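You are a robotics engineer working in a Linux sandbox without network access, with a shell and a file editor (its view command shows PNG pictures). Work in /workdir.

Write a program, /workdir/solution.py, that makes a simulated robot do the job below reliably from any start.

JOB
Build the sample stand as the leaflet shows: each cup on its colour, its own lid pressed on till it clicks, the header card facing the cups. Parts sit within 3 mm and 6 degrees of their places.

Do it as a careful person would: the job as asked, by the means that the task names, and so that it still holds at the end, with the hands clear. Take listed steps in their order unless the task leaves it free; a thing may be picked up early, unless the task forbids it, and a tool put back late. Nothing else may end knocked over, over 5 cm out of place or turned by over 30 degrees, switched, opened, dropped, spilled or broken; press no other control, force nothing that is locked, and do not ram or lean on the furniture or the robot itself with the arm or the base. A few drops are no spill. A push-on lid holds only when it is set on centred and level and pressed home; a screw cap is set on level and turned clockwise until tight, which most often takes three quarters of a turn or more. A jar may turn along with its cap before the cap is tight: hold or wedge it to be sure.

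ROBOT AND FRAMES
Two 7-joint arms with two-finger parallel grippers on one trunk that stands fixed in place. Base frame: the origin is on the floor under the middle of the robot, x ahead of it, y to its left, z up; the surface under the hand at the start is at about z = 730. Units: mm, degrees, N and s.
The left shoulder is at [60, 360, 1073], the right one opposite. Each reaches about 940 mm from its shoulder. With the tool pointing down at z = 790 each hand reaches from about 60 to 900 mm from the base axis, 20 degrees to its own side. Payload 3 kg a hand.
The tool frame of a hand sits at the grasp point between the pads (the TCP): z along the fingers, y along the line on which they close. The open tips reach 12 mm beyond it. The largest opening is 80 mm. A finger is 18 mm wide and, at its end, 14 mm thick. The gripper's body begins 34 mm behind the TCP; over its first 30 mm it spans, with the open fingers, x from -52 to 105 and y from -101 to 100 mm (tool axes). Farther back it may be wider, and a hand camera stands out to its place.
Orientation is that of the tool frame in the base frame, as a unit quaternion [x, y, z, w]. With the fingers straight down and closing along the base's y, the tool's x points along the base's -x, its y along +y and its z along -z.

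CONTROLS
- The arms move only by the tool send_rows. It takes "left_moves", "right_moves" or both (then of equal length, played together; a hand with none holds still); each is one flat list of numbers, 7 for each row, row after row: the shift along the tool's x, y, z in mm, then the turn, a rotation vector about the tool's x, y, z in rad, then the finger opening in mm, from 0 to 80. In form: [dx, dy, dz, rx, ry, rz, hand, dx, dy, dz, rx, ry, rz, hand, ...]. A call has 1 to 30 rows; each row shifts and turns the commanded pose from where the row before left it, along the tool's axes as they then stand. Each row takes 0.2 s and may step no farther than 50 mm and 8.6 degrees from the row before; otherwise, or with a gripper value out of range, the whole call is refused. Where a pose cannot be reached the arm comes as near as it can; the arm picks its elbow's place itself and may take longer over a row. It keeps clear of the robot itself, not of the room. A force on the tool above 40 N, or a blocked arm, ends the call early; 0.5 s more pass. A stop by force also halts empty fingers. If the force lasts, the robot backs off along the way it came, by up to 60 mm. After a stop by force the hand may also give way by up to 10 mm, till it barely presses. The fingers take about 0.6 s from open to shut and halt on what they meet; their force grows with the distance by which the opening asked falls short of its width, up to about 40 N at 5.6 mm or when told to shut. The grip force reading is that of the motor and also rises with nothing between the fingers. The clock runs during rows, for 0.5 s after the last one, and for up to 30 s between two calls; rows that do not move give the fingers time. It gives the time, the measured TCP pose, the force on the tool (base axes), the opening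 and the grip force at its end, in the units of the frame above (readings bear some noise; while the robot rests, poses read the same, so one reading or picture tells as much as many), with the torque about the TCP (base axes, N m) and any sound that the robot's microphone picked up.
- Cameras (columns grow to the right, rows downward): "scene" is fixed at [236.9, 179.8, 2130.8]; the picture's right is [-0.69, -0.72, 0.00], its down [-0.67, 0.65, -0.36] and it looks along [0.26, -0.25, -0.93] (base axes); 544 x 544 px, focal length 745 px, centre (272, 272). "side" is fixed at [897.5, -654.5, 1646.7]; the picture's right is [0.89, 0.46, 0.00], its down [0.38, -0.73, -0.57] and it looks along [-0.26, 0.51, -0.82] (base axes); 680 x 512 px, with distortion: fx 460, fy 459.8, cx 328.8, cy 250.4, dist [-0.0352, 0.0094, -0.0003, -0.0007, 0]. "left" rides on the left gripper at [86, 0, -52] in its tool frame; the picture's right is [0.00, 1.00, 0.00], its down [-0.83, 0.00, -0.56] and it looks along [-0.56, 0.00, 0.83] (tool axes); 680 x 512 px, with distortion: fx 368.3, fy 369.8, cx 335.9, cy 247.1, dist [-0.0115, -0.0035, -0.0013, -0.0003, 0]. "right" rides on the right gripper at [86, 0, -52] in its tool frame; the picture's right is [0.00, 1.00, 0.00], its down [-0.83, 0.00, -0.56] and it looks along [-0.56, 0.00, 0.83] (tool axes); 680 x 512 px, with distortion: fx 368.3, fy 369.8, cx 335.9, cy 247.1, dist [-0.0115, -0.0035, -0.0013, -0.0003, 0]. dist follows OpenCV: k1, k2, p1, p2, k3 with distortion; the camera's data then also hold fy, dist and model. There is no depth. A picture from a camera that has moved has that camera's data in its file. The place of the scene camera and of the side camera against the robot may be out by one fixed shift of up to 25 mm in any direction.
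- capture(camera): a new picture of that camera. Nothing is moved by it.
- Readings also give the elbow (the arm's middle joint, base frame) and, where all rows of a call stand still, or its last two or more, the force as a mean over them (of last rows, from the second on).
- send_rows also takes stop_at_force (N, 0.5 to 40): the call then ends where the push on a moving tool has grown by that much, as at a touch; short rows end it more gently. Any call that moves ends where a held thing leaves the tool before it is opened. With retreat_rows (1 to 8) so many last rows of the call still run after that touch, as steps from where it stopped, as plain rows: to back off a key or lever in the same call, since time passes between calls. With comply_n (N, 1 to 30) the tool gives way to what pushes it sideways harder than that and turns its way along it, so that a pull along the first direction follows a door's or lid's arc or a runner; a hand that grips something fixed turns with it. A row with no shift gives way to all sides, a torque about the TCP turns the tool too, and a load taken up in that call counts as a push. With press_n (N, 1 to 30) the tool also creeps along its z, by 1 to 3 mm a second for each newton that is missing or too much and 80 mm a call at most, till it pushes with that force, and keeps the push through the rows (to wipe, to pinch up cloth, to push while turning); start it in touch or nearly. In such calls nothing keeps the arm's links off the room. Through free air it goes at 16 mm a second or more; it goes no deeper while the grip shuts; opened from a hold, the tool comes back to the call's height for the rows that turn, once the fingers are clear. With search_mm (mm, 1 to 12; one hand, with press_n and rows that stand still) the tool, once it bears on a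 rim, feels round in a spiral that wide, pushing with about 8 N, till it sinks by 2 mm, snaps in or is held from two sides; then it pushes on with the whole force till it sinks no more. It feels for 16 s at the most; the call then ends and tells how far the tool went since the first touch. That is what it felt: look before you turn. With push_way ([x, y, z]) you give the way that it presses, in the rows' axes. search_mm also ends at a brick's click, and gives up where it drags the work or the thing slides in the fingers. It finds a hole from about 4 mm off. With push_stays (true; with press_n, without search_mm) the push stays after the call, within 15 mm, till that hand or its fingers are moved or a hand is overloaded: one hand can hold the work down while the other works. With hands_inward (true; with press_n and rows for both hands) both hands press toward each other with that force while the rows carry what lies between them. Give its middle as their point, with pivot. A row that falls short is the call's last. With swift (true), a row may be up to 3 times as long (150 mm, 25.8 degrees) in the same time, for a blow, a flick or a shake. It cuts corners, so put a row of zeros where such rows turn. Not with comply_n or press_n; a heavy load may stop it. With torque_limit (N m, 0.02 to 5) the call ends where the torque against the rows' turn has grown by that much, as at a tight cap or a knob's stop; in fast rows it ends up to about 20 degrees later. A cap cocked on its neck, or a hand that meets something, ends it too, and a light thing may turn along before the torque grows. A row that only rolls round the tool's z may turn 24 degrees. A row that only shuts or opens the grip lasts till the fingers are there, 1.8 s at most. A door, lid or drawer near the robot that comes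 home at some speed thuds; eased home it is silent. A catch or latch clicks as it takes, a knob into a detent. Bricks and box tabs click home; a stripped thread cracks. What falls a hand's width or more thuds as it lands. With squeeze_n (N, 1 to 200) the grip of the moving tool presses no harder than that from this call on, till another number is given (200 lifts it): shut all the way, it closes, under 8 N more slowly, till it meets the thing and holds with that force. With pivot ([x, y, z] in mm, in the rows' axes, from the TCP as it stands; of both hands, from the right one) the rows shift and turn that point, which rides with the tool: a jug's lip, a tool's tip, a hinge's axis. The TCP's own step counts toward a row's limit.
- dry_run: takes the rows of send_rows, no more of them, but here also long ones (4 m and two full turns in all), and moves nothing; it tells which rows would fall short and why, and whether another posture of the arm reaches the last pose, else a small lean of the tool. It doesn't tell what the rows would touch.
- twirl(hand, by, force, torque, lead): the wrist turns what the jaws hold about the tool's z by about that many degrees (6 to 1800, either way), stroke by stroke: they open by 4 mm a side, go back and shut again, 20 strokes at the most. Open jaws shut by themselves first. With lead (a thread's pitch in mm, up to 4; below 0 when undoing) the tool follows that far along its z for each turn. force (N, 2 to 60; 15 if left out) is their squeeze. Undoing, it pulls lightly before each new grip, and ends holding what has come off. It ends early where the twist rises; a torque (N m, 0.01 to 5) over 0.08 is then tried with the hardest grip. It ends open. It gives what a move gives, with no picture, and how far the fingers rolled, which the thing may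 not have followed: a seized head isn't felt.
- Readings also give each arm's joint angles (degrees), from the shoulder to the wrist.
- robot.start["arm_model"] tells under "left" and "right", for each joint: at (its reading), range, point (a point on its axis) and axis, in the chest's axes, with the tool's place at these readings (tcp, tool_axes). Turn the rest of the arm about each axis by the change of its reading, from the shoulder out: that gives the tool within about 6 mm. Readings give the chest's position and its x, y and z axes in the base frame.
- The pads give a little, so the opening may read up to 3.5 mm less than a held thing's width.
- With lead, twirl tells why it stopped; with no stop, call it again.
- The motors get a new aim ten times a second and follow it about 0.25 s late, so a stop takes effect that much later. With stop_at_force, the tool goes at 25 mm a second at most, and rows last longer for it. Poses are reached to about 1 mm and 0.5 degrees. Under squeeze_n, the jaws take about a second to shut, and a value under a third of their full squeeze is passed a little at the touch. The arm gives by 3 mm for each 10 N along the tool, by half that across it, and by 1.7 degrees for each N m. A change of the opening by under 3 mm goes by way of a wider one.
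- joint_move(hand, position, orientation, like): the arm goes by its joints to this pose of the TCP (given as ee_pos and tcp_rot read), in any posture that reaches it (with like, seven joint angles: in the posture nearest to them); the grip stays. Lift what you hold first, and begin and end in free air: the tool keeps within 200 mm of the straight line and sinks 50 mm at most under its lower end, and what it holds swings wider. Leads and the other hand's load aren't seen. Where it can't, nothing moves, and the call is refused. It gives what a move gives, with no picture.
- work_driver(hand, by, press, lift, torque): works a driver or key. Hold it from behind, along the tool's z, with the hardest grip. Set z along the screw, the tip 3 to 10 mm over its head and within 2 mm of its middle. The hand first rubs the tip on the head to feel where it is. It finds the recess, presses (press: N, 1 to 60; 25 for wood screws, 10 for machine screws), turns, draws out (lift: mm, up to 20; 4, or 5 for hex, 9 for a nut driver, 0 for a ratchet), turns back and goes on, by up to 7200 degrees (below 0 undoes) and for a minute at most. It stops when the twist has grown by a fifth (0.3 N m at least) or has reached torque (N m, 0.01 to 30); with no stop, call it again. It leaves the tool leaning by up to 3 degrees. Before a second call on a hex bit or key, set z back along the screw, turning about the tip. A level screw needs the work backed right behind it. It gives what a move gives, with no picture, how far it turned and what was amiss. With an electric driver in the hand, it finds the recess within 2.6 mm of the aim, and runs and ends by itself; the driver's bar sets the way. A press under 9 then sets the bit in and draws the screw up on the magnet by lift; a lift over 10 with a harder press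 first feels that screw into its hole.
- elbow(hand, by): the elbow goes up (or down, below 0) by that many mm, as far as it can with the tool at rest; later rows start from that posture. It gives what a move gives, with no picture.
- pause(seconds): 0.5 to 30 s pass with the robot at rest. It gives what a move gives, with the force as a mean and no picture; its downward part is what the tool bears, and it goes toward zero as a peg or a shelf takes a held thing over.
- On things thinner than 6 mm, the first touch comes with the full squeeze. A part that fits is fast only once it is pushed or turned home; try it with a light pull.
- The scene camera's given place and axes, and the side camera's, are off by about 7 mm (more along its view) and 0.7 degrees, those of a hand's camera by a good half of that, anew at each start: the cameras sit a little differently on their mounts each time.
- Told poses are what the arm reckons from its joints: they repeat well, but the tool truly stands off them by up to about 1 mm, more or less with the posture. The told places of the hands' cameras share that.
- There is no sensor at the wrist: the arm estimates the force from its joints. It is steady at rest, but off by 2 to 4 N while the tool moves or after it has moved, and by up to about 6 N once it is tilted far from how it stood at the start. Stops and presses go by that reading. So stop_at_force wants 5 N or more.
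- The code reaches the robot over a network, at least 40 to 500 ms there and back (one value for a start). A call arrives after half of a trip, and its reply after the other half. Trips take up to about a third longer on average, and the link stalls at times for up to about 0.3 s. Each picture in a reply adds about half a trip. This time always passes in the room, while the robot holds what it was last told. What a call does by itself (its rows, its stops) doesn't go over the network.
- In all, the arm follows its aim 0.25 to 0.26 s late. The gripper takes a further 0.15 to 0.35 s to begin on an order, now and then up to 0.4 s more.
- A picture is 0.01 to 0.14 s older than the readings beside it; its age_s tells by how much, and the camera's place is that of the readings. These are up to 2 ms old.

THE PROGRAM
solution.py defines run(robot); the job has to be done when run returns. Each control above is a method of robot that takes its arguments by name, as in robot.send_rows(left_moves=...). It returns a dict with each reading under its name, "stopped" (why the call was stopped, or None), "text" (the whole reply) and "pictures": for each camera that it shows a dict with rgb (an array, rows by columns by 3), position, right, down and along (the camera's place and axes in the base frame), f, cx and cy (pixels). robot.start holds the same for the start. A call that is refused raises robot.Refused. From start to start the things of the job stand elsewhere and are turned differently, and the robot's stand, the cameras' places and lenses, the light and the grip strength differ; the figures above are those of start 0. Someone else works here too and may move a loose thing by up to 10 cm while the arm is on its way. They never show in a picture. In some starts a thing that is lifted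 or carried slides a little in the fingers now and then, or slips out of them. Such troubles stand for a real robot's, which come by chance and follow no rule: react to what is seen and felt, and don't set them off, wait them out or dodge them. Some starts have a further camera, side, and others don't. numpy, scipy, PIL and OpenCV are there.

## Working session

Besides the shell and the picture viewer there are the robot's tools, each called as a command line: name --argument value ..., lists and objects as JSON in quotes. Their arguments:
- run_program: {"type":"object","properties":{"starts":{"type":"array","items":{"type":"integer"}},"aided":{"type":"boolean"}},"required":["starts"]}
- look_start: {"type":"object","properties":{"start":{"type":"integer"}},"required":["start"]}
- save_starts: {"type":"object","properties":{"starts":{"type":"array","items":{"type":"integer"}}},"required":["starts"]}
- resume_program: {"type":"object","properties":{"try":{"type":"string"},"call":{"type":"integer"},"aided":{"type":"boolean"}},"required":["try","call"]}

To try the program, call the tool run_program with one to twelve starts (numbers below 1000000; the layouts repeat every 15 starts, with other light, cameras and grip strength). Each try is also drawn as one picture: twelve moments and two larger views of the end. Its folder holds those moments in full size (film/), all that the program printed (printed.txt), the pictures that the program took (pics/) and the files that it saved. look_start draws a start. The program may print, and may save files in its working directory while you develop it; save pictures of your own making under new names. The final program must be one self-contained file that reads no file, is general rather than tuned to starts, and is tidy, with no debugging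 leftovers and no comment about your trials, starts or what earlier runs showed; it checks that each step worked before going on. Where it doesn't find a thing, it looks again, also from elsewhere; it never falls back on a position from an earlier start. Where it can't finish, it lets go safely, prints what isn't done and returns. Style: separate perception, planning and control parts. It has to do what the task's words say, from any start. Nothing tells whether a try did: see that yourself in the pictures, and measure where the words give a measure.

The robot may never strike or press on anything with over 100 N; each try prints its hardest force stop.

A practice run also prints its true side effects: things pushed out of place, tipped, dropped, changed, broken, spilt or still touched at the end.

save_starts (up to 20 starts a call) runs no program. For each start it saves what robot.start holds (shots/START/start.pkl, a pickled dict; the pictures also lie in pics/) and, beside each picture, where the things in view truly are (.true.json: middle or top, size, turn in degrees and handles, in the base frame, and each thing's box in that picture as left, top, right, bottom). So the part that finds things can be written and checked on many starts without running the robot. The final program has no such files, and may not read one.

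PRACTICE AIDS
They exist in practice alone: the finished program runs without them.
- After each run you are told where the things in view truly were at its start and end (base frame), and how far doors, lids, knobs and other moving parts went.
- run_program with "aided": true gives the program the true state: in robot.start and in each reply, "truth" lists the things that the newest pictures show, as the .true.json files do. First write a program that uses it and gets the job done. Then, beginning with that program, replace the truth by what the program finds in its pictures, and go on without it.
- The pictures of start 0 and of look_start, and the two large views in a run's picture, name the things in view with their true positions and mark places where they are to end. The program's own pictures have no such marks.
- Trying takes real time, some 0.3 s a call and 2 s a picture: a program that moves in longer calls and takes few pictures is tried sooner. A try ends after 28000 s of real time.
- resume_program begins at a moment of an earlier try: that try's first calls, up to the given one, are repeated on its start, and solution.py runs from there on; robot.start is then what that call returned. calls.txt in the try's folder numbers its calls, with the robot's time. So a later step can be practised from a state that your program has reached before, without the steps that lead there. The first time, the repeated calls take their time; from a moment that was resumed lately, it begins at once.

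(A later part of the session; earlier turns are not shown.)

View /tmp/v.png

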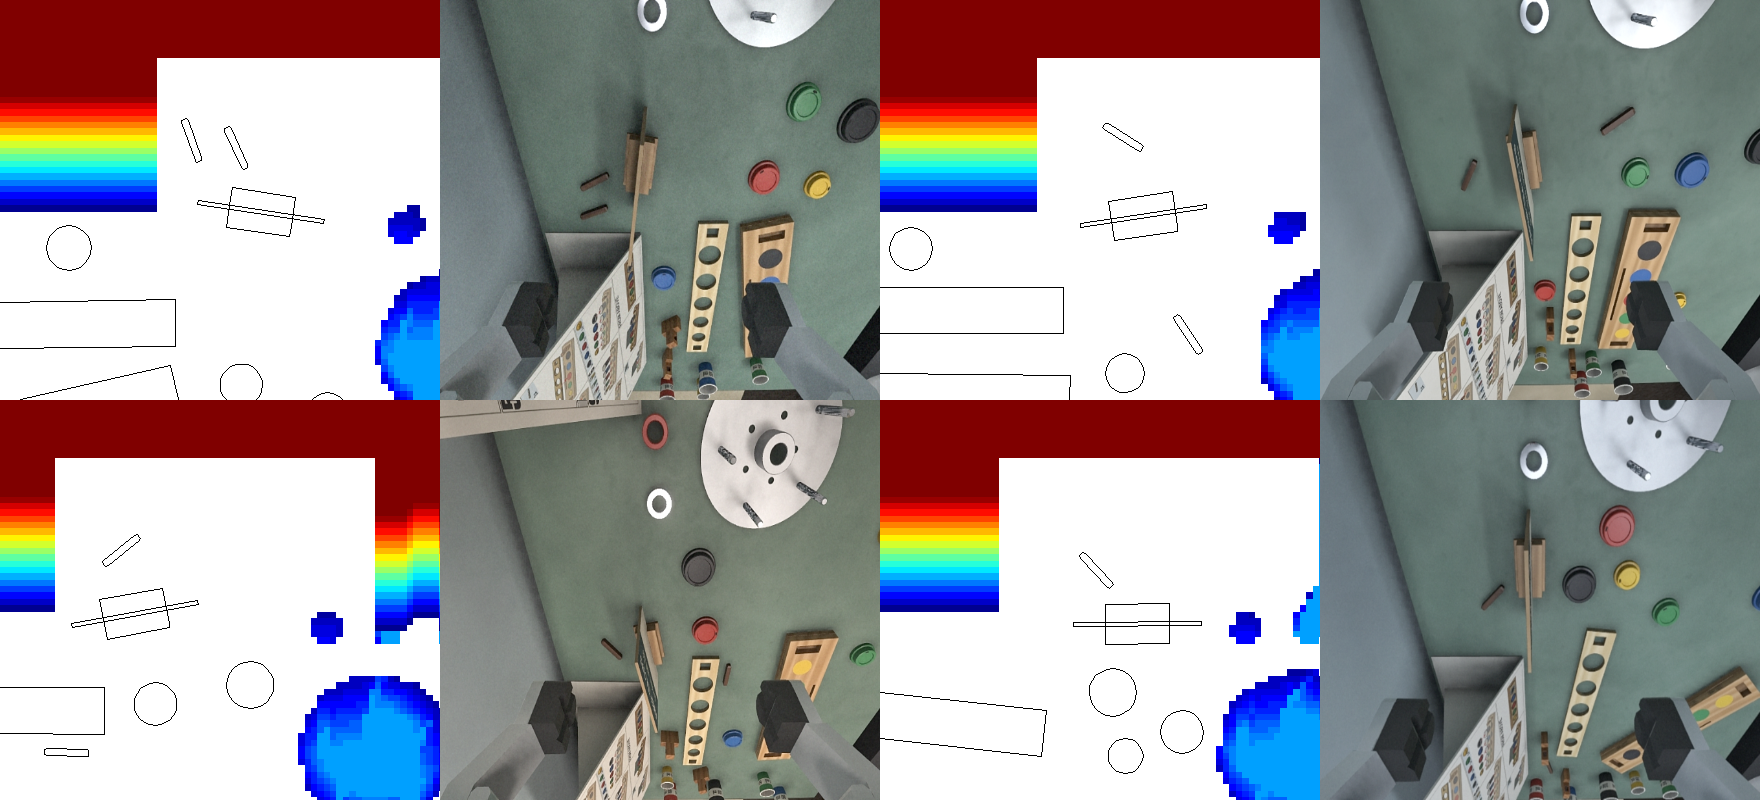

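```bash
cd /workdir; wc -l src/*; cat src/a_geom.py src/b_parts.py
```

```text
  260 src/a_geom.py
  203 src/b_parts.py
  343 src/c_vision.py
  207 src/d_detect.py
  327 src/e_plan.py
  142 src/f_control.py
  191 src/g_job.py
   92 src/h_steps.py
 1765 total
"""Builds the cup sample stand: uprights, shelf, pegs, cups, lids and header card.

Units are mm, degrees, N and s. A pose is a 4 x 4 matrix in the robot's base frame.
"""
import itertools
from dataclasses import dataclass
from functools import cached_property

import cv2
import numpy as np
from scipy import ndimage
from scipy.spatial.transform import Rotation


# ======================================================================================
# Geometry
# ======================================================================================

def shift(x=0.0, y=0.0, z=0.0):
    pose = np.eye(4)
    pose[:3, 3] = x, y, z
    return pose


def turn(axis, degrees):
    a, b = {'x': (1, 2), 'y': (2, 0), 'z': (0, 1)}[axis]
    c, s = np.cos(np.radians(degrees)), np.sin(np.radians(degrees))
    pose = np.eye(4)
    pose[a, a], pose[a, b], pose[b, a], pose[b, b] = c, -s, s, c
    return pose


def flat(x, y, z, yaw=0.0):
    return shift(x, y, z) @ turn('z', yaw)


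def twist(v):
    """The pose of a shift v[:3] with a rotation vector v[3:] in degrees."""
    pose = shift(*v[:3])
    pose[:3, :3] = cv2.Rodrigues(np.radians(np.asarray(v[3:], float)))[0]
    return pose


def untwist(pose):
    return np.r_[pose[:3, 3], Rotation.from_matrix(pose[:3, :3]).as_rotvec(degrees=True)]


def inverse(pose):
    out = np.eye(4)
    out[:3, :3] = pose[:3, :3].T
    out[:3, 3] = -pose[:3, :3].T @ pose[:3, 3]
    return out


def apply(pose, points):
    return np.asarray(points, float) @ pose[:3, :3].T + pose[:3, 3]


def yaw_of(pose):
    return np.degrees(np.arctan2(pose[1, 0] - pose[0, 1], pose[0, 0] + pose[1, 1]))


def tilt_of(pose):
    return np.degrees(np.arccos(np.clip(pose[2, 2], -1, 1)))


def wrap(degrees, period=360.0):
    return (degrees + period / 2) % period - period / 2


def gap(a, b):
    """Distance and angle between two poses."""
    v = untwist(inverse(a) @ b)
    return np.linalg.norm(v[:3]), np.linalg.norm(v[3:])


def ring(radius, z, count, x=0.0, y=0.0):
    angles = np.arange(count) * 2 * np.pi / count
    return np.c_[x + radius * np.cos(angles), y + radius * np.sin(angles), np.full(count, z)]


def lattice(xs, ys, zs):
    return np.array(list(itertools.product(xs, ys, zs)), float)


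class Convex:
    """A convex solid: the points p with normals @ p <= offsets."""

    def __init__(self, normals, offsets, corners):
        self.normals, self.offsets = np.array(normals, float), np.array(offsets, float)
        self.corners = np.array(corners, float)

    @classmethod
    def box(cls, xs, ys, zs):
        lo, hi = np.array([sorted(xs), sorted(ys), sorted(zs)]).T
        return cls(np.r_[np.eye(3), -np.eye(3)], np.r_[hi, -lo], lattice(xs, ys, zs))

    @classmethod
    def cone(cls, x, y, zs, radii, outer=False, sides=24):
        """A cut cone as a prism, drawn inside the circle or, with outer, round it."""
        around = ring(1, 0, sides)[:, :2]
        r0, r1 = np.array(radii) * (1.0 if outer else np.cos(np.pi / sides))
        slope = (r1 - r0) / (zs[1] - zs[0])
        scale = 1 / np.hypot(1, slope)
        normals = np.r_[np.c_[around, np.full(sides, -slope)] * scale, [[0, 0, 1], [0, 0, -1]]]
        offsets = np.r_[(around @ [x, y] + r0 - slope * zs[0]) * scale, zs[1], -zs[0]]
        corners = np.vstack([ring(r, z, sides, x, y) for r, z in zip(radii, zs)])
        return cls(normals, offsets, corners)

    def moved(self, pose):
        normals = self.normals @ pose[:3, :3].T
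        return Convex(normals, self.offsets + normals @ pose[:3, 3], apply(pose, self.corners))

    def crossing(self, points, rays, grow):
        """The stretch of t in which points + t * rays lies in the solid, grown by so much."""
        room = self.offsets + grow - points @ self.normals.T
        rate = rays @ self.normals.T
        t = room / np.where(np.abs(rate) < 1e-9, 1e-9, rate)
        leaving = rate > -1e-9
        return np.where(leaving, -np.inf, t).max(1), np.where(leaving, t, np.inf).min(1)

    def distance(self, points):
        """A lower bound of the distance from the solid, below zero inside it."""
        return (points @ self.normals.T - self.offsets).max(-1)


class Shape:
    """A thing's solids with their hollows, and the edges and colours that a picture shows of it."""

    def __init__(self, spacing=2.0, period=360, stand=0.0):
        self.spacing, self.period, self.stand = spacing, period, stand
        self.solids, self.cones, self.tubes, self.patches, self.marks = [], [], [], [], []
        self.points, self.tangents = np.zeros((0, 3)), np.zeros((0, 3))

    def paint(self, tint, spots, wanted=True):
        """Spots that show this tint or, if it is not wanted, anything else."""
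        self.patches.append((tint, np.array(list(spots), float), wanted))

    def mark(self, tint, point, area):
        """A patch of colour by which the thing can be picked out."""
        self.marks.append((tint, np.array(point, float), area))

    def solid(self, body, *hollows):
        self.solids.append((body, hollows))

    def line(self, a, b):
        a, b = np.array(a, float), np.array(b, float)
        length = np.linalg.norm(b - a)
        count = max(2, int(length / self.spacing + 0.37))
        inset = min(1.2, length / 4) / length
        self.points = np.r_[self.points, a + np.linspace(inset, 1 - inset, count)[:, None] * (b - a)]
        self.tangents = np.r_[self.tangents, np.tile((b - a) / length, (count, 1))]

    def outline(self, xs, ys, zs):
        """The edges of a box, or of a rectangle where one of the spans is a single value."""
        for a, b in itertools.combinations(itertools.product(xs, ys, zs), 2):
            if np.count_nonzero(np.subtract(a, b)) == 1:
                self.line(a, b)

    def circle(self, x, y, z, radius, count=48):
        self.points = np.r_[self.points, ring(radius, z, count, x, y)]
        self.tangents = np.r_[self.tangents, np.cross([0, 0, 1], ring(1, 0, count))]

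    def cone(self, zs, radii, *hollows):
        self.solid(Convex.cone(0, 0, zs, radii), *hollows)
        self.cones.append((zs, radii))

    def tube(self, z, radius, thickness):
        """A rolled rim."""
        core = Shape()
        core.circle(0, 0, z, radius, 56)
        self.tubes.append((core, thickness))

    def edges(self, eye):
        """Edge points and tangents, with the silhouettes of round bodies as seen from the eye, and which
        of them belong to a rim: those run so that the bright rim is always on the same side."""
        points, tangents = [self.points], [self.tangents]
        for core, thickness in self.tubes:
            across = np.cross(core.tangents, eye - core.points)
            across *= thickness / np.linalg.norm(across, axis=1, keepdims=True)
            points += [core.points + across, core.points - across]
            tangents += [core.tangents, -core.tangents]
        first, last = len(self.points), sum(map(len, points))
        for (z0, z1), (r0, r1) in self.cones:
            level = r0 + (r1 - r0) / (z1 - z0) * (eye[2] - z0)
            spread = np.arccos(np.clip(level / max(np.hypot(*eye[:2]), 1e-6), -1, 1))
            for angle in np.arctan2(eye[1], eye[0]) + np.array([spread, -spread]):
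                a, b = (np.array([r * np.cos(angle), r * np.sin(angle), z]) for r, z in ((r0, z0), (r1, z1)))
                steps = np.linspace(0.15, 0.85, max(2, int((z1 - z0) / self.spacing + 0.37)))
                points.append(a + steps[:, None] * (b - a))
                tangents.append(np.tile((b - a) / np.linalg.norm(b - a), (len(steps), 1)))
        index = np.arange(sum(map(len, points)))
        return np.vstack(points), np.vstack(tangents), (index >= first) & (index < last)

    def faces(self, points, eye):
        """Which points on or by the shape the eye sees, and not at a grazing angle."""
        rays = (eye - points) / np.linalg.norm(eye - points, axis=1, keepdims=True)
        return ~self.hides(points, eye, -0.4) & (self.distance(points + 6 * rays) > 2.2)

    def hides(self, points, eye, grow=-0.08):
        """Which of the points (in the shape's frame) lie behind the shape for the eye."""
        rays = eye - points
        hidden = np.zeros(len(points), bool)
        for body, hollows in self.solids:
            enter, leave = body.crossing(points, rays, grow)
            enter, leave = np.maximum(enter, 0), np.minimum(leave, 1)
            hit = np.flatnonzero((enter < leave) & ~hidden)
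            for hollow in hollows:
                first, last = hollow.crossing(points[hit], rays[hit], -grow)
                hit = hit[(first > enter[hit]) | (last < leave[hit])]
            hidden[hit] = True
        return hidden

    def distance(self, points):
        return np.min([body.distance(points) for body, _ in self.solids], axis=0)

    def corners(self):
        return np.vstack([body.corners for body, _ in self.solids] + [core.points for core, _ in self.tubes])



class Group(Shape):
    """Shapes that are fixed to each other, given as (shape, pose) pairs."""

    def __init__(self, members):
        super().__init__()
        self.members = members
        for shape, pose in members:
            for body, hollows in shape.solids:
                self.solid(body.moved(pose), *(hollow.moved(pose) for hollow in hollows))
            for tint, point, area in shape.marks:
                self.mark(tint, apply(pose, point), area)
        for shape, pose in members:
            for tint, spots, wanted in shape.patches:
                spots = apply(pose, spots)
                spots = spots[~self.hides(spots, np.array([0, 0, 3000]), -0.4)]
                if wanted and tint != 'table' and len(spots) > 4:
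                    self.paint(tint, spots)

    def edges(self, eye):
        found = []
        for shape, pose in self.members:
            points, tangents, rims = shape.edges(apply(inverse(pose), eye))
            found.append((apply(pose, points), tangents @ pose[:3, :3].T, rims))
        return [np.concatenate(column) for column in zip(*found)]


class Squeezed(Shape):
    """A soft shape, pressed together along its y to a share of its width."""

    def __init__(self, shape, share):
        super().__init__()
        self.shape, self.scale = shape, np.array([1.0, share, 1.0])

    def edges(self, eye):
        points, tangents, rims = self.shape.edges(eye / self.scale)
        return points * self.scale, tangents * self.scale, rims

    def hides(self, points, eye, grow=-0.08):
        return self.shape.hides(points / self.scale, eye / self.scale, grow)

# ======================================================================================
# The kit: each part's shape in its own frame, with z up from its underside
# ======================================================================================

COLOURS = ('yellow', 'green', 'red', 'blue', 'black')
DOT_X = dict(zip(COLOURS, (-132.15, -74.05, -11.25, 55.3, 124.6)))
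DOT_RADIUS = dict(zip(COLOURS, (18.9, 20.7, 22.8, 23.4, 23.9)))
HOLE_RADIUS = dict(zip(COLOURS, (18.1, 19.9, 22.0, 22.7, 23.3)))
CUP_HEIGHT = dict(zip(COLOURS, (42.0, 47.0, 50.0, 56.0, 64.0)))
CUP_RADIUS = dict(zip(COLOURS, (20.4, 22.7, 25.0, 26.4, 28.0)))
CUP_FOOT = dict(zip(COLOURS, (15.0, 16.85, 18.7, 19.5, 20.1)))
LID_RADIUS = dict(zip(COLOURS, (21.9, 24.2, 26.7, 27.9, 29.5)))
LID_HEIGHT, LID_SKIRT, LID_OVERLAP = 13.9, 5.2, 4.0
BASE_TOP, ROW_Y, MORTISE_X, MORTISE_FLOOR = 21.9, -6.95, 175.95, 10.2
SLOT_Y, SLOT_FLOOR = 34.1, 11.0
SHOULDER, UPRIGHT_HEIGHT, CROSS_HOLE_Z = 27.6, 54.7, 42.1
SHELF_THICKNESS = 8.8
SHELF_TOP = MORTISE_FLOOR + SHOULDER + SHELF_THICKNESS
PEG_SIDE, PEG_HALF = 8.8, 27.9
CARD_HEIGHT, CARD_BAND, CARD_SEAT = 114.5, 57.0, 6.1
HOLDER_HALF, HOLDER_TOP = 25.0, 21.0


def span(half, middle=0.0):
    return middle - half, middle + half


def base_shape():
    shape = Shape(4.0)
    pockets = [(span(9.5, x), span(24.5, ROW_Y), MORTISE_FLOOR) for x in span(MORTISE_X)]
    pockets.append((span(80.85), span(2.95, SLOT_Y), SLOT_FLOOR))
    shape.outline(span(197.85), span(46.85), (BASE_TOP,))
    for colour in COLOURS:
        shape.circle(DOT_X[colour], ROW_Y, BASE_TOP, DOT_RADIUS[colour])
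        shape.paint(colour, ring(DOT_RADIUS[colour] - 5, BASE_TOP, 8, DOT_X[colour], ROW_Y))
        if colour != 'black':
            shape.mark(colour, (DOT_X[colour], ROW_Y, BASE_TOP), np.pi * DOT_RADIUS[colour] ** 2)
    shape.paint('wood', lattice(range(-180, 181, 30), (-39, 25, 42), [BASE_TOP]))
    shape.spacing = 2.0
    for xs, ys, _ in pockets:
        shape.outline(xs, ys, (BASE_TOP,))
    shape.solid(Convex.box(span(197.85), span(46.85), (0, BASE_TOP)),
                *(Convex.box(xs, ys, (floor, BASE_TOP + 3)) for xs, ys, floor in pockets))
    return shape


def shelf_shape():
    shape = Shape(3.0)
    faces, through = (0, SHELF_THICKNESS), (-3, SHELF_THICKNESS + 3)
    shape.outline(span(194.85), span(28.9), faces)
    hollows = []
    for x in span(MORTISE_X):
        shape.outline(span(10.0, x), span(11.5), faces)
        hollows.append(Convex.box(span(10.0, x), span(11.5), through))
    for colour in COLOURS:
        for z in faces:
            shape.circle(DOT_X[colour], 0, z, HOLE_RADIUS[colour], 40)
        hollows.append(Convex.cone(DOT_X[colour], 0, through, [HOLE_RADIUS[colour]] * 2, outer=True))
        shape.mark('shaded mat', (DOT_X[colour], 0, SHELF_THICKNESS / 2), 0.9 * np.pi * HOLE_RADIUS[colour] ** 2)
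    shape.solid(Convex.box(span(194.85), span(28.9), faces), *hollows)
    webs = [-157, -104, -44, 22, 90, 157]
    shape.paint('shelf', lattice(webs, (-24, -12, 0, 12, 24), [SHELF_THICKNESS]))
    shape.paint('shelf', lattice(span(184), span(21), [SHELF_THICKNESS]))
    shape.paint('shelf', np.vstack([ring(HOLE_RADIUS[c] - 6, 6, 6, DOT_X[c]) for c in COLOURS]), False)
    shape.paint('shelf', np.r_[lattice(webs, span(37), [0]), lattice(span(205), (-15, 0, 15), [0])], False)
    return shape


def upright_shape():
    shape = Shape(1.8, 180)
    thick, foot, tenon = 8.8, 23.75, 10.85
    profile = [(-foot, 0), (foot, 0), (foot, SHOULDER), (tenon, SHOULDER), (tenon, UPRIGHT_HEIGHT),
               (-tenon, UPRIGHT_HEIGHT), (-tenon, SHOULDER), (-foot, SHOULDER)]
    for a, b in zip(profile, profile[1:] + profile[:1]):
        shape.line((-thick, *a), (thick, *a))
        for x in span(thick):
            shape.line((x, *a), (x, *b))
    for y in span(tenon):
        shape.outline(span(5.3), (y,), span(5.25, CROSS_HOLE_Z))
    shape.solid(Convex.box(span(thick), span(foot), (0, SHOULDER)))
    shape.solid(Convex.box(span(thick), span(tenon), (0, UPRIGHT_HEIGHT)),
                Convex.box(span(5.3), span(tenon + 3), span(5.25, CROSS_HOLE_Z)))
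    shape.paint('wood', lattice(span(6.5), (-21, -15, 15, 21), [SHOULDER]))
    shape.paint('wood', lattice(span(6.5), (-8, 0, 8), [UPRIGHT_HEIGHT]))
    shape.paint('wood', np.r_[lattice(span(thick), (-20, 0, 20), [5]), lattice(span(6), span(foot), [5])])
    shape.paint('table', np.r_[lattice(span(15), (-20, 0, 20), [0]), lattice(span(6), span(30), [0])])
    shape.mark('wood', (0, 0, 25), 1700)
    return shape


def peg_shape():
    shape = Shape(1.3, 180)
    half, nose, straight = PEG_SIDE / 2, 3.2, PEG_HALF - 3.1
    for x, z in itertools.product((-1, 1), repeat=2):
        shape.line((x * half, -straight, half + z * half), (x * half, straight, half + z * half))
        for y in (-1, 1):
            shape.line((x * half, y * straight, half + z * half), (x * nose, y * PEG_HALF, half + z * nose))
    for y in span(PEG_HALF):
        shape.outline(span(nose), (y,), span(nose, half))
    shape.solid(Convex.box(span(half), span(straight), (0, PEG_SIDE)))
    shape.solid(Convex.box(span(nose), span(PEG_HALF), span(nose, half)))
    shape.paint('peg', lattice(span(2), range(-24, 25, 6), [PEG_SIDE]))
    shape.paint('table', np.r_[lattice(span(11), (-24, -12, 0, 12, 24), [0]), lattice(span(2), span(34), [0])])
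    shape.mark('peg', (0, 0, half), 620)
    return shape


def cup_wall(colour, z):
    """The radius of a cup's wall at a height."""
    return np.interp(z, (0, CUP_HEIGHT[colour] - 2.5), (CUP_FOOT[colour], CUP_RADIUS[colour] - 1.4))


def cup_shape(colour):
    shape = Shape(2.5, 0)
    height, radius = CUP_HEIGHT[colour], CUP_RADIUS[colour]
    for z in (0, 0.355 * height, 0.662 * height):
        shape.circle(0, 0, z, cup_wall(colour, z), 40)
    shape.tube(height - 0.9, radius - 0.95, 0.95)
    shape.cone((0, height - 2.5), (CUP_FOOT[colour], cup_wall(colour, height)))
    shape.paint('paper', np.r_[ring(radius - 3.5, height, 16), ring(radius / 2, height, 6)])
    shape.paint('ink' if colour == 'black' else colour, ring(cup_wall(colour, 0.18 * height), 0.18 * height, 24))
    shape.paint('table', ring(radius + 8, 0, 16))
    shape.mark('paper', (0, 0, height - 2), np.pi * radius ** 2)
    return shape


def lid_shape(colour):
    shape = Shape(2.5, 0)
    radius = LID_RADIUS[colour]
    neck, crown = radius - 3.45, radius - 4.15
    for z, r in ((0, radius), (LID_SKIRT, radius), (LID_SKIRT, neck), (LID_HEIGHT, crown)):
        shape.circle(0, 0, z, r, 56)
    shape.cone((0, LID_SKIRT), (radius, radius))
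    shape.cone((LID_SKIRT, LID_HEIGHT), (neck, crown))
    shape.paint(colour, np.r_[ring(crown - 1.5, LID_HEIGHT, 16), ring(crown / 2, LID_HEIGHT, 6)])
    shape.paint('table', ring(radius + 6, 0, 16))
    shape.mark(colour, (0, 0, LID_HEIGHT / 2), np.pi * radius ** 2)
    return shape


def card_shape():
    """The header card; its print faces -y."""
    shape = Shape(3.0, stand=CARD_SEAT)
    size = span(79.7), span(2.5), (0, CARD_HEIGHT)
    shape.outline(*size)
    shape.line((-79.7, -2.5, CARD_BAND), (79.7, -2.5, CARD_BAND))
    shape.solid(Convex.box(*size))
    shape.paint('teal', lattice(range(-75, 76, 25), [-2.5], (CARD_BAND + 4, CARD_HEIGHT - 4)))
    shape.paint('pale', lattice(range(-75, 76, 25), [-2.5], (CARD_BAND - 5, 34)))
    shape.paint('teal', lattice(span(87), [-2.5], (65, 85, 105)), False)
    shape.paint('wood', lattice((-34, -17, 0, 17, 34), (-15, -8), [HOLDER_TOP - CARD_SEAT]))
    shape.mark('teal', (0, -2.5, (CARD_BAND + CARD_HEIGHT) / 2), 11000)
    shape.mark('wood', (0, -14, 10), 3000)
    return shape


def holder_shape():
    """The wooden foot in which the card stands at first."""
    shape = Shape(2.5)
    blocks = [(span(HOLDER_HALF), (0, CARD_SEAT))] + [((y * 3.0, y * 19.0), (CARD_SEAT, HOLDER_TOP)) for y in (-1, 1)]
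    for ys, zs in blocks:
        shape.outline(span(39.9), ys, zs)
        shape.solid(Convex.box(span(39.9), ys, zs))
    return shape


def finger_shape(opening):
    """The two fingers in the tool frame, with the edges that the hand's own camera sees."""
    shape = Shape(1.0)
    front, tip, heel = 9.6, 9.4, -4.8
    for side in (-1, 1):
        face, inner, back, outer = (side * (opening / 2 + y) for y in (-0.5, 2.5, 8.85, 13.6))
        shape.line((front, inner, tip), (front, back, tip))
        shape.line((front, back, tip - 1), (front, back, heel))
        shape.line((front, outer, tip - 2), (front, outer, heel))
        shape.line((-front, inner, heel), (-front, back, heel))
        shape.line((-front, back, heel), (front, back, heel))
        shape.solid(Convex.box(span(9.8), (face, outer + side), (heel - 0.5, 11)))
        shape.solid(Convex.box(span(11), (back - side, side * (opening / 2 + 27)), (-36, heel)))
    return shape


@dataclass(eq=False)
class Thing:
    """A part with the pose at which it was last seen, or None while that is not known."""
    kind: str
    shape: Shape
    colour: str = ''
    pose: np.ndarray = None
    seat: np.ndarray = None

    def __post_init__(self):
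        corners = self.shape.corners()
        self.centre = (corners.min(0) + corners.max(0)) / 2
        self.radius = np.linalg.norm(corners - self.centre, axis=1).max()

    def __str__(self):
        return f'{self.colour} {self.kind}'.strip()

    @property
    def middle(self):
        return apply(self.pose, self.centre)
```

```bash
cd /workdir; cat src/e_plan.py src/f_control.py
```

```text
# ======================================================================================
# Planning: grips, reach, clearance and routes
# ======================================================================================

SIDES = {'left': 1, 'right': -1}
DOWN = turn('y', 180)
ARM_LENGTH, WRIST_BEHIND, WRIST_OFFSET = 719.0, 207.0, 88.0
ROLL_MIDDLE, ROLL_RANGE = -45.0, 164.0
FINGER_TIP, FINGER_HALF = 12.0, 9.0


def shoulder(side):
    return np.array([60.0, 360.0 * SIDES[side], 1073.0])


def wrist(side, tool):
    """Where the wrist joint is, and the way from the tool's axis to it."""
    axis = tool[:3, 2]
    behind = tool[:3, 3] - WRIST_BEHIND * axis
    way = shoulder(side) - behind
    way -= (way @ axis) * axis
    way /= np.linalg.norm(way)
    return behind + WRIST_OFFSET * way, way


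def reach_margin(side, tool):
    return ARM_LENGTH - np.linalg.norm(wrist(side, tool)[0] - shoulder(side))


def roll(side, tool):
    """The last joint's turn from the middle of its range, counted about the vertical."""
    x, y, _ = wrist(side, tool)[1] @ tool[:3, :3]
    return wrap(np.degrees(np.arctan2(y, x)) - SIDES[side] * ROLL_MIDDLE)


def heading(side, tool):
    """The tool's yaw, unwrapped the way the wrist has to turn."""
    x, y, _ = tool[:3, 3] - shoulder(side)
    return np.degrees(np.arctan2(y, x)) + roll(side, tool) + SIDES[side] * ROLL_MIDDLE


def swing(side, start, goal, step):
    """Poses along the straight line to the goal that turn the wrist the way in which it is free."""
    yaw = heading(side, goal) - heading(side, start)
    rest = untwist(inverse(turn('z', yaw) @ start) @ goal)[3:]
    count = int(max(abs(yaw) * 3, gap(start, goal)[0]) / step) + 1
    poses = []
    for share in np.arange(1, count + 1) / count:
        pose = turn('z', share * yaw) @ start @ twist([0, 0, 0, *(share * rest)])
        pose[:3, 3] = start[:3, 3] + share * (goal - start)[:3, 3]
        poses.append(pose)
    return poses


def route(side, start, goal, height, step=150.0):
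    """Up to a height, across, and down to the goal."""
    up, over = (shift(z=max(0.0, height - pose[2, 3])) @ pose for pose in (start, goal))
    return [up, *swing(side, up, over, step), goal]


def sledge_path(start, goal):
    """Poses by which the card drags its holder along: it can only turn it, and push it at right angles."""
    x, y, _ = (goal - start)[:3, 3]
    length, first = np.hypot(x, y), yaw_of(start)
    square = first + wrap(np.degrees(np.arctan2(y, x)) + 90 - first, 180)
    last = square + wrap(yaw_of(goal) - square)
    keys = np.array([[0, first], [0, square], [1, square], [1, last]])
    path = []
    for before, after in zip(keys, keys[1:]):
        count = int(np.max(np.abs(after - before) * [length / 15, 1 / 8])) + 1
        for share, yaw in np.linspace(before, after, count + 1)[1:]:
            path.append(flat(*(start[:3, 3] + share * np.array([x, y, 0])), yaw))
    return path


def surface(xs, ys, zs, step):
    """Points on the surface of a box."""
    points = lattice(*(np.linspace(lo, hi, int(np.ceil(abs(hi - lo) / step)) + 1) for lo, hi in (xs, ys, zs)))
    return points[((points == points.min(0)) | (points == points.max(0))).any(1)]


HAND_POINTS = np.vstack([surface(span(24), span(101), (-46, -34), 12), surface(span(31), span(101), (-100, -56), 15),
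                         surface((-52, -25), span(17), (-80, -40), 14), surface((68, 105), span(14), (-75, -35), 14),
                         surface(span(50), span(101), (-145, -115), 30), lattice((42, 55), [0], (-58, -72)),
                         *(ring(52, z, 16) for z in range(-250, -99, 25))])
SLEDGE_POINTS = np.vstack([surface(span(80), span(2.5), (0, 30), 10), surface(span(40), span(25), (-2, 15), 10)])
BALL = np.vstack([ring(np.cos(a), np.sin(a), 12) for a in np.radians([-75, -45, -15, 15])])


def finger_points(opening):
    tip = surface(span(FINGER_HALF), (0, 14), (-5, FINGER_TIP), 4.7)
    shank = np.vstack([surface(span(10), (y - 10, y), (z, z), 5) for y, z in ((17, -10), (20, -15), (23.5, -20), (27, -26))])
    finger = np.r_[tip, shank] + [0, opening / 2, 0]
    return np.r_[finger, finger * [1, -1, 1]]


@dataclass
class Grip:
    """The tool's pose in a part's frame. A rough grip serves only to bring the part nearer."""
    tool: np.ndarray
    width: float
    cost: float = 0.0
    rough: bool = False


def from_above(x, y, floor, yaw, lean=0.0):
    """A tool pose over a point with the fingertips down to a floor, leaning about the closing axis."""
    sin, cos = np.sin(np.radians(lean)), np.cos(np.radians(lean))
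    height = floor + FINGER_TIP * cos + FINGER_HALF * abs(sin)
    return flat(x, y, height, yaw) @ DOWN @ turn('y', lean) @ shift(np.tan(np.radians(lean)) * -min(height - floor, 8))


def grips(thing):
    """The ways to hold a part, leaving out those that its symmetries give."""
    if thing.kind == 'upright':
        return [Grip(flat(0, 0, height, yaw) @ DOWN @ turn('y', lean), width, cost + abs(lean) / 6)
                for yaw, height, width, cost in ((90, 39, 17.6, 0), (0, 44, 21.7, 1.5)) for lean in (0, 10, -10, 20, -20)]
    if thing.kind == 'shelf':
        return [Grip(from_above(x, 0, 0.7, yaw + half), width, cost)
                for x, yaw, width, cost in ((-4, 0, 57.8, 0), (21.7, 90, 25.5, 6)) for half in (0, 180)]
    if thing.kind == 'peg':
        found = [Grip(from_above(0, -21.5, 0.7, yaw), PEG_SIDE, cost) for yaw, cost in ((-90, 0), (90, 2))]
        for lean in (0, 10, -10, 20, -20, 30, -30, 40, -40):
            found += [Grip(from_above(0, y, 0.7, yaw, lean), width, abs(lean) / 8 + cost, True)
                      for y, yaw, width, cost in ((0, 90, PEG_SIDE, 0), (18, 90, PEG_SIDE, 1), (-18, 90, PEG_SIDE, 1),
                                                  (0, 0, 2 * PEG_HALF, 3))]
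        return found
    if thing.kind == 'cup':
        height = max(SHELF_TOP - BASE_TOP + FINGER_TIP + 2.5, CUP_HEIGHT[thing.colour] - 4)
        return [Grip(flat(0, 0, height + abs(lean) / 8) @ DOWN @ turn('y', lean), 2 * CUP_RADIUS[thing.colour],
                     abs(lean) / 5, abs(lean) > 10) for lean in (0, 8, -8, 18, -18)]
    if thing.kind == 'lid':
        return [Grip(from_above(0, 0, 0.7, 0, lean), 2 * LID_RADIUS[thing.colour], abs(lean) / 5, lean != 0)
                for lean in (0, 8, -8, 15, -15, 24, -24)]
    return [Grip(flat(x, 0, CARD_HEIGHT - 10, yaw) @ DOWN @ turn('y', lean), 5.0, abs(x) / 30 + abs(lean) / 8)
            for x in (0, 35, -35, 65, -65) for yaw in (0, 180) for lean in (0, 15, -15, 30, -30)]


def symmetries(thing):
    return [turn('z', yaw) for yaw in range(0, 360, thing.shape.period or 15)]


@dataclass
class Pick:
    """How a hand takes a part: it comes down to a pose, and shuts there or at a second one."""
    side: str
    grip: Grip
    tool: np.ndarray
    opening: float
    cost: float
    second: np.ndarray = None


@dataclass
class Plan:
    """A pick, and the poses through which the part then goes."""
    thing: Thing
    pick: Pick
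    path: list
    cost: float

    @property
    def target(self):
        return self.path[-1]


class Planner:
    """Chooses arm, grip and wrist turn so that a part can be taken and set down without touching anything."""

    def __init__(self, things, surroundings, level):
        self.things, self.surroundings, self.level = things, surroundings, level

    def room(self, points, ignore=()):
        """How far the points are from the parts and the surroundings."""
        least = self.surroundings.distance(points).min()
        for thing in self.things:
            if thing.pose is not None and thing not in ignore:
                near = points[np.linalg.norm(points - thing.middle, axis=1) < thing.radius + 25]
                if len(near):
                    least = min(least, thing.shape.distance(apply(inverse(thing.pose), near)).min())
        return min(least, 25.0)

    def clearance(self, side, tool, opening, thing, ignore=()):
        """The least room round the hand while it comes straight down to a pose at which it holds the thing."""
        rise = lattice([0], [0], (0, 14, 28, 45, 70))[:, None]
        joint = wrist(side, tool)[0]
        forearm = (shoulder(side) + [0, 0, 150] - joint) / 730
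        body = np.vstack([apply(tool, HAND_POINTS), *(joint + 62 * BALL + length * forearm for length in (0, 60, 120))])
        fingers = apply(tool, finger_points(opening))
        return min(self.room((fingers + rise).reshape(-1, 3), [thing, *ignore]),
                   self.room((body + rise[::2]).reshape(-1, 3), [thing, *ignore]) - 4, body[:, 2].min() - self.level - 4)

    def cost(self, side, tool, opening, thing, ignore=()):
        """How awkward a pose is; infinite where it can't be taken."""
        margin, spare = reach_margin(side, tool), ROLL_RANGE - abs(roll(side, tool))
        if margin < 1.5 or spare < 8:
            return np.inf
        room = self.clearance(side, tool, opening, thing, ignore)
        if room < 1.0:
            return np.inf
        return (max(0, 35 - margin) ** 2 / 300 + max(0, 40 - spare) ** 2 / 250 + max(0, 16 - room) ** 2 / 30
                + max(0, -SIDES[side] * tool[1, 3]) / 200)

    def picks(self, thing, side, grip, ignore=()):
        """The ways to take the part with this grip. Fingers that come askew turn a peg or an upright
        straight as they shut."""
        skews = (0, 12, -12, 24, -24, 36, -36) if thing.kind in ('peg', 'upright') and grip.width < 20 else (0,)
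        found = []
        for symmetry in symmetries(thing):
            tool, ways = thing.pose @ symmetry @ grip.tool, []
            for skew, (play, extra) in itertools.product(skews, ((14, 0), (6, 2))):
                cost = grip.cost + abs(skew) / 6 + extra
                if cost < min((way.cost for way in ways), default=np.inf):
                    angle, centre = np.radians(abs(skew)), shift(*tool[:3, 3])
                    opening = min(80, grip.width / np.cos(angle) + 2 * FINGER_HALF * np.tan(angle) + play)
                    askew = centre @ turn('z', skew) @ inverse(centre) @ tool
                    ways.append(Pick(side, grip, askew, opening, cost + self.cost(side, askew, opening, thing, ignore)))
            if thing.kind == 'card':
                ways += self.tipping_picks(thing, side, grip)
            found.append(min(ways, key=lambda way: way.cost))
        return [way for way in found if np.isfinite(way.cost)]

    def tipping_picks(self, card, side, grip):
        """A hand that leans outward reaches farther; it then tips card and holder toward itself."""
        toward = np.sign(apply(inverse(card.pose), shoulder(side))[1])
        edge, top = shift(0, toward * HOLDER_HALF, -CARD_SEAT), shift(*grip.tool[:3, 3])
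        found = []
        for angle in range(3, 22, 3):
            tool = card.pose @ top @ turn('x', -toward * 1.5 * angle) @ inverse(top) @ grip.tool
            second = card.pose @ edge @ turn('x', -toward * angle) @ inverse(edge) @ grip.tool
            opening = 17 + 0.6 * angle
            cost = max(self.cost(side, pose, opening, card) for pose in (tool, second))
            found.append(Pick(side, grip, tool, opening, grip.cost + 1 + angle / 3 + cost, second))
        return found

    def plans(self, thing, targets, ignore=(), rough=False):
        """The plans that bring a part to one of the (pose, cost) targets, the cheapest first."""
        found = []
        for grip in sorted(grips(thing), key=lambda grip: grip.cost):
            if (grip.rough and not rough) or grip.cost > min((plan.cost for plan in found), default=np.inf) + 1:
                continue
            for side in SIDES:
                picks = self.picks(thing, side, grip)
                places = [(extra + self.cost(side, pose @ grip.tool, grip.width + 8, thing, ignore), pose)
                          for pose, extra in targets if picks]
                pairs = [Plan(thing, pick, [pose], pick.cost + cost
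                              + abs(heading(side, pick.tool) - heading(side, pose @ grip.tool)) / 300)
                         for pick in picks for cost, pose in places if np.isfinite(cost)]
                found += sorted(pairs, key=lambda plan: plan.cost)[:3]
        return sorted(found, key=lambda plan: plan.cost)

    def carrying_height(self, side, start, goal, load):
        """The lowest height of the tool at which the hand and the points of its load clear all on their way."""
        points = np.vstack([HAND_POINTS, finger_points(30), load])
        hang = max((pose[2, 3] - apply(pose, points)[:, 2].min()) for pose in (start, goal))
        for height in self.level + hang + np.arange(75, 160, 20):
            swept = np.vstack([apply(pose, points) for pose in route(side, start, goal, height, 30.0)[:-1]])
            if self.room(swept) > 14:
                break
        return height

    def free_spots(self, thing):
        """Places on the table with room round the part that both arms reach, the roomiest first."""
        spots = lattice(range(380, 740, 24), range(-288, 289, 24), [self.level + 8])
        room = self.surroundings.distance(spots)
        for other in self.things:
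            if other is not thing and other.pose is not None:
                height = other.middle[2] - self.level
                room = np.minimum(room, other.shape.distance(apply(inverse(other.pose), spots + [0, 0, height - 8])) - height / 2)
        margins = np.array([min(reach_margin(side, shift(*spot) @ DOWN) for side in SIDES) for spot in spots])
        merit = np.minimum(room, thing.radius + 55) + np.minimum(margins, 40)
        order = [i for i in np.argsort(-merit) if room[i] > thing.radius + 8 and margins[i] > 5]
        kept = []
        for spot in spots[order]:
            if all(np.linalg.norm(spot - other) > 60 for other in kept):
                kept.append(spot)
        return [shift(x, y, self.level) for x, y, _ in kept]

    def relays(self, thing, targets, ignore=()):
        """Plans that set the part down where a second plan can take it to its target."""
        here = thing.pose
        for spot in self.free_spots(thing)[:6]:
            stops = []
            for yaw in range(0, thing.shape.period or 1, 45):
                thing.pose = spot @ turn('z', yaw)
                onward = self.plans(thing, targets, ignore)
                if onward:
                    stops += [(thing.pose @ symmetry, onward[0].cost) for symmetry in symmetries(thing)]
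            thing.pose = here
            found = self.plans(thing, stops, rough=True) if stops else []
            if found:
                return found
        return []

    def drags(self, card, holder, goals):
        """Plans that drag the card in its holder to one of the (pose, cost) goals."""
        paths = [(sledge_path(card.pose, goal), cost) for goal, cost in goals]
        picks = [pick for grip in grips(card) if grip.cost < 2.5 for side in SIDES
                 for pick in self.picks(card, side, grip) if pick.second is None]
        found = []
        for path, cost in sorted(paths, key=lambda entry: entry[1] + len(entry[0]) / 6):
            here = self.room(apply(card.pose, SLEDGE_POINTS), [card, holder])
            if self.room(np.vstack([apply(pose, SLEDGE_POINTS) for pose in path]), [card, holder]) < min(8, here - 1):
                continue
            for pick in picks:
                tools = [pose @ pick.grip.tool for pose in path]
                worst = max(self.cost(pick.side, tool, pick.opening, card) for tool in tools[::-3])
                if np.isfinite(worst):
                    found.append(Plan(card, pick, path, cost + len(path) / 6 + pick.cost + worst))
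            if len(found) > 8:
                break
        return sorted(found, key=lambda plan: plan.cost)

    def clearings(self, thing, card, holder):
        """Plans that drag the card out of the way to a part."""
        picks = [pick for grip in grips(thing) for side in SIDES for pick in self.picks(thing, side, grip, [card, holder])]
        picks = sorted(picks, key=lambda pick: pick.cost)[:4]
        here, goals = card.pose, []
        for distance, bearing, yaw in itertools.product(range(50, 251, 40), range(0, 360, 30), range(-90, 91, 30)):
            goal = here @ turn('z', bearing) @ shift(distance) @ turn('z', yaw - bearing)
            if picks and goal[0, 3] < here[0, 3] + 20:
                card.pose = goal
                goals.append((goal, min(self.cost(p.side, p.tool, p.opening + 10, thing, [holder]) for p in picks)))
        card.pose = here
        return self.drags(card, holder, [(goal, cost) for goal, cost in goals if np.isfinite(cost)])


# ======================================================================================
# Control: one arm's moves, grip and camera
# ======================================================================================

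class Trouble(Exception):
    """A step went wrong in a way that another try may mend."""


class Link:
    """The robot and its newest readings."""

    def __init__(self, robot):
        self.robot, self.readings = robot, robot.start

    def call(self, control, **arguments):
        reply = getattr(self.robot, control)(**arguments)
        if 'left_ee_pos' in reply:
            self.readings = reply
        return reply


def rows_through(start, poses, step, angle=8.0):
    """Row steps (mm and rad, along the tool's axes) that lead in straight lines through the poses."""
    rows = []
    for goal in poses:
        change = untwist(inverse(start) @ goal)
        count = int(max(np.linalg.norm(change[:3]) / step, np.linalg.norm(change[3:]) / angle)) + 1
        for index in range(count):
            turned = twist([0, 0, 0, *(change[3:] * index / count)])
            rows.append([*(change[:3] / count @ turned[:3, :3]), *np.radians(change[3:] / count)])
        start = goal
    return rows


class Arm:
    def __init__(self, link, side):
        self.link, self.side = link, side
        self.camera = Camera()
        self.opening = 80.0
        self.exact = None

    def read(self, name):
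        return self.link.readings[f'{self.side}_{name}']

    @property
    def pose(self):
        """The tool's pose; a picture taken since the last move tells its turn more finely than the readings."""
        if self.exact is not None:
            return self.exact
        pose = shift(*self.read('ee_pos'))
        pose[:3, :3] = Rotation.from_quat(self.read('tcp_rot')).as_matrix()
        return pose

    @property
    def width(self):
        return self.read('width')

    @property
    def force(self):
        return np.array(self.read('ft_force'))

    def moves(self, rows):
        return {f'{self.side}_moves': [float(value) for row in rows for value in (*row, self.opening)]}

    def send(self, rows, **options):
        """Plays the rows. Returns the last reply."""
        self.exact = None
        for first in range(0, len(rows), 30):
            reply = self.link.call('send_rows', **self.moves(rows[first:first + 30]), **options)
            if reply['stopped']:
                break
        return reply

    def still(self, count=1, **options):
        return self.send([[0.0] * 6] * count, **options)

    def reaches(self, poses):
        rows = rows_through(self.pose, poses, 400, 70)
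        return 'every row is in reach' in self.link.call('dry_run', **self.moves(rows[:30]))['text']

    def move(self, *poses, step=45.0):
        """Moves through free air."""
        stopped = self.send(rows_through(self.pose, poses, step))['stopped']
        if stopped:
            raise Trouble(f'the {self.side} arm was stopped: {stopped}')

    def slide(self, *shifts, step=20.0, **options):
        """Shifts the tool along the base's axes and leaves its turn alone."""
        stops = [shift(*total) @ self.pose for total in np.cumsum(shifts, axis=0)]
        stopped = self.send(rows_through(self.pose, stops, step), **options)['stopped']
        if stopped and 'as was asked' not in stopped:
            raise Trouble(f'the {self.side} arm was stopped: {stopped}')

    def feel(self, way, force=6.0):
        """Moves slowly by a shift or till it touches. Returns how far short it stopped."""
        goal = self.pose[:3, 3] + way
        self.slide(way, step=4.0, stop_at_force=force)
        return (goal - self.pose[:3, 3]) @ way / np.linalg.norm(way)

    def press(self, way, force, seconds=0.6, **options):
        """Pushes in a direction with a force. Returns whether a click was heard."""
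        reply = self.still(round(seconds / 0.2), press_n=force, push_way=[float(x) for x in way @ self.pose[:3, :3]], **options)
        if reply['stopped'] and 'left the tool' in reply['stopped']:
            raise Trouble(f'the {self.side} hand lost its hold')
        return 'click' in reply['text']

    def settle(self, goal, back, point=(0, 0, 0), tolerance=0.35, tries=5):
        """Brings a point that rides with the tool (in its axes) to its place at the goal. The arm moves in
        small jumps, so it backs off and comes again till it is near enough."""
        way = back / np.linalg.norm(back)
        self.move(goal, step=10.0)
        if gap(goal, self.pose)[1] > 0.55:
            self.move(shift(*back) @ goal, goal, step=10.0)
        for _ in range(tries):
            error = apply(goal, point) - apply(self.pose, point)
            if np.linalg.norm(error - (error @ way) * way) < tolerance and abs(error @ way) < 1.2:
                break
            self.slide(back + 0.75 * error, -back)

    def shut(self, force):
        """Shuts the fingers and waits till they stand still. Returns their opening."""
        self.opening = 0.0
        self.still(2, squeeze_n=force)
        for _ in range(6 if force < 8 else 0):
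            before = self.width
            self.still(4)
            if before - self.width < 0.4:
                break
        return self.width

    def open(self, opening):
        self.opening = float(min(opening, 80))
        self.still(2)

    def look(self):
        data = self.link.call('capture', camera=self.side)['pictures'][self.side]
        picture = Picture(data, self.camera, self.pose, self.width) if self.exact is None else \
            Picture(data, self.camera, self.exact, self.width)
        self.exact = picture.tool
        return picture
```

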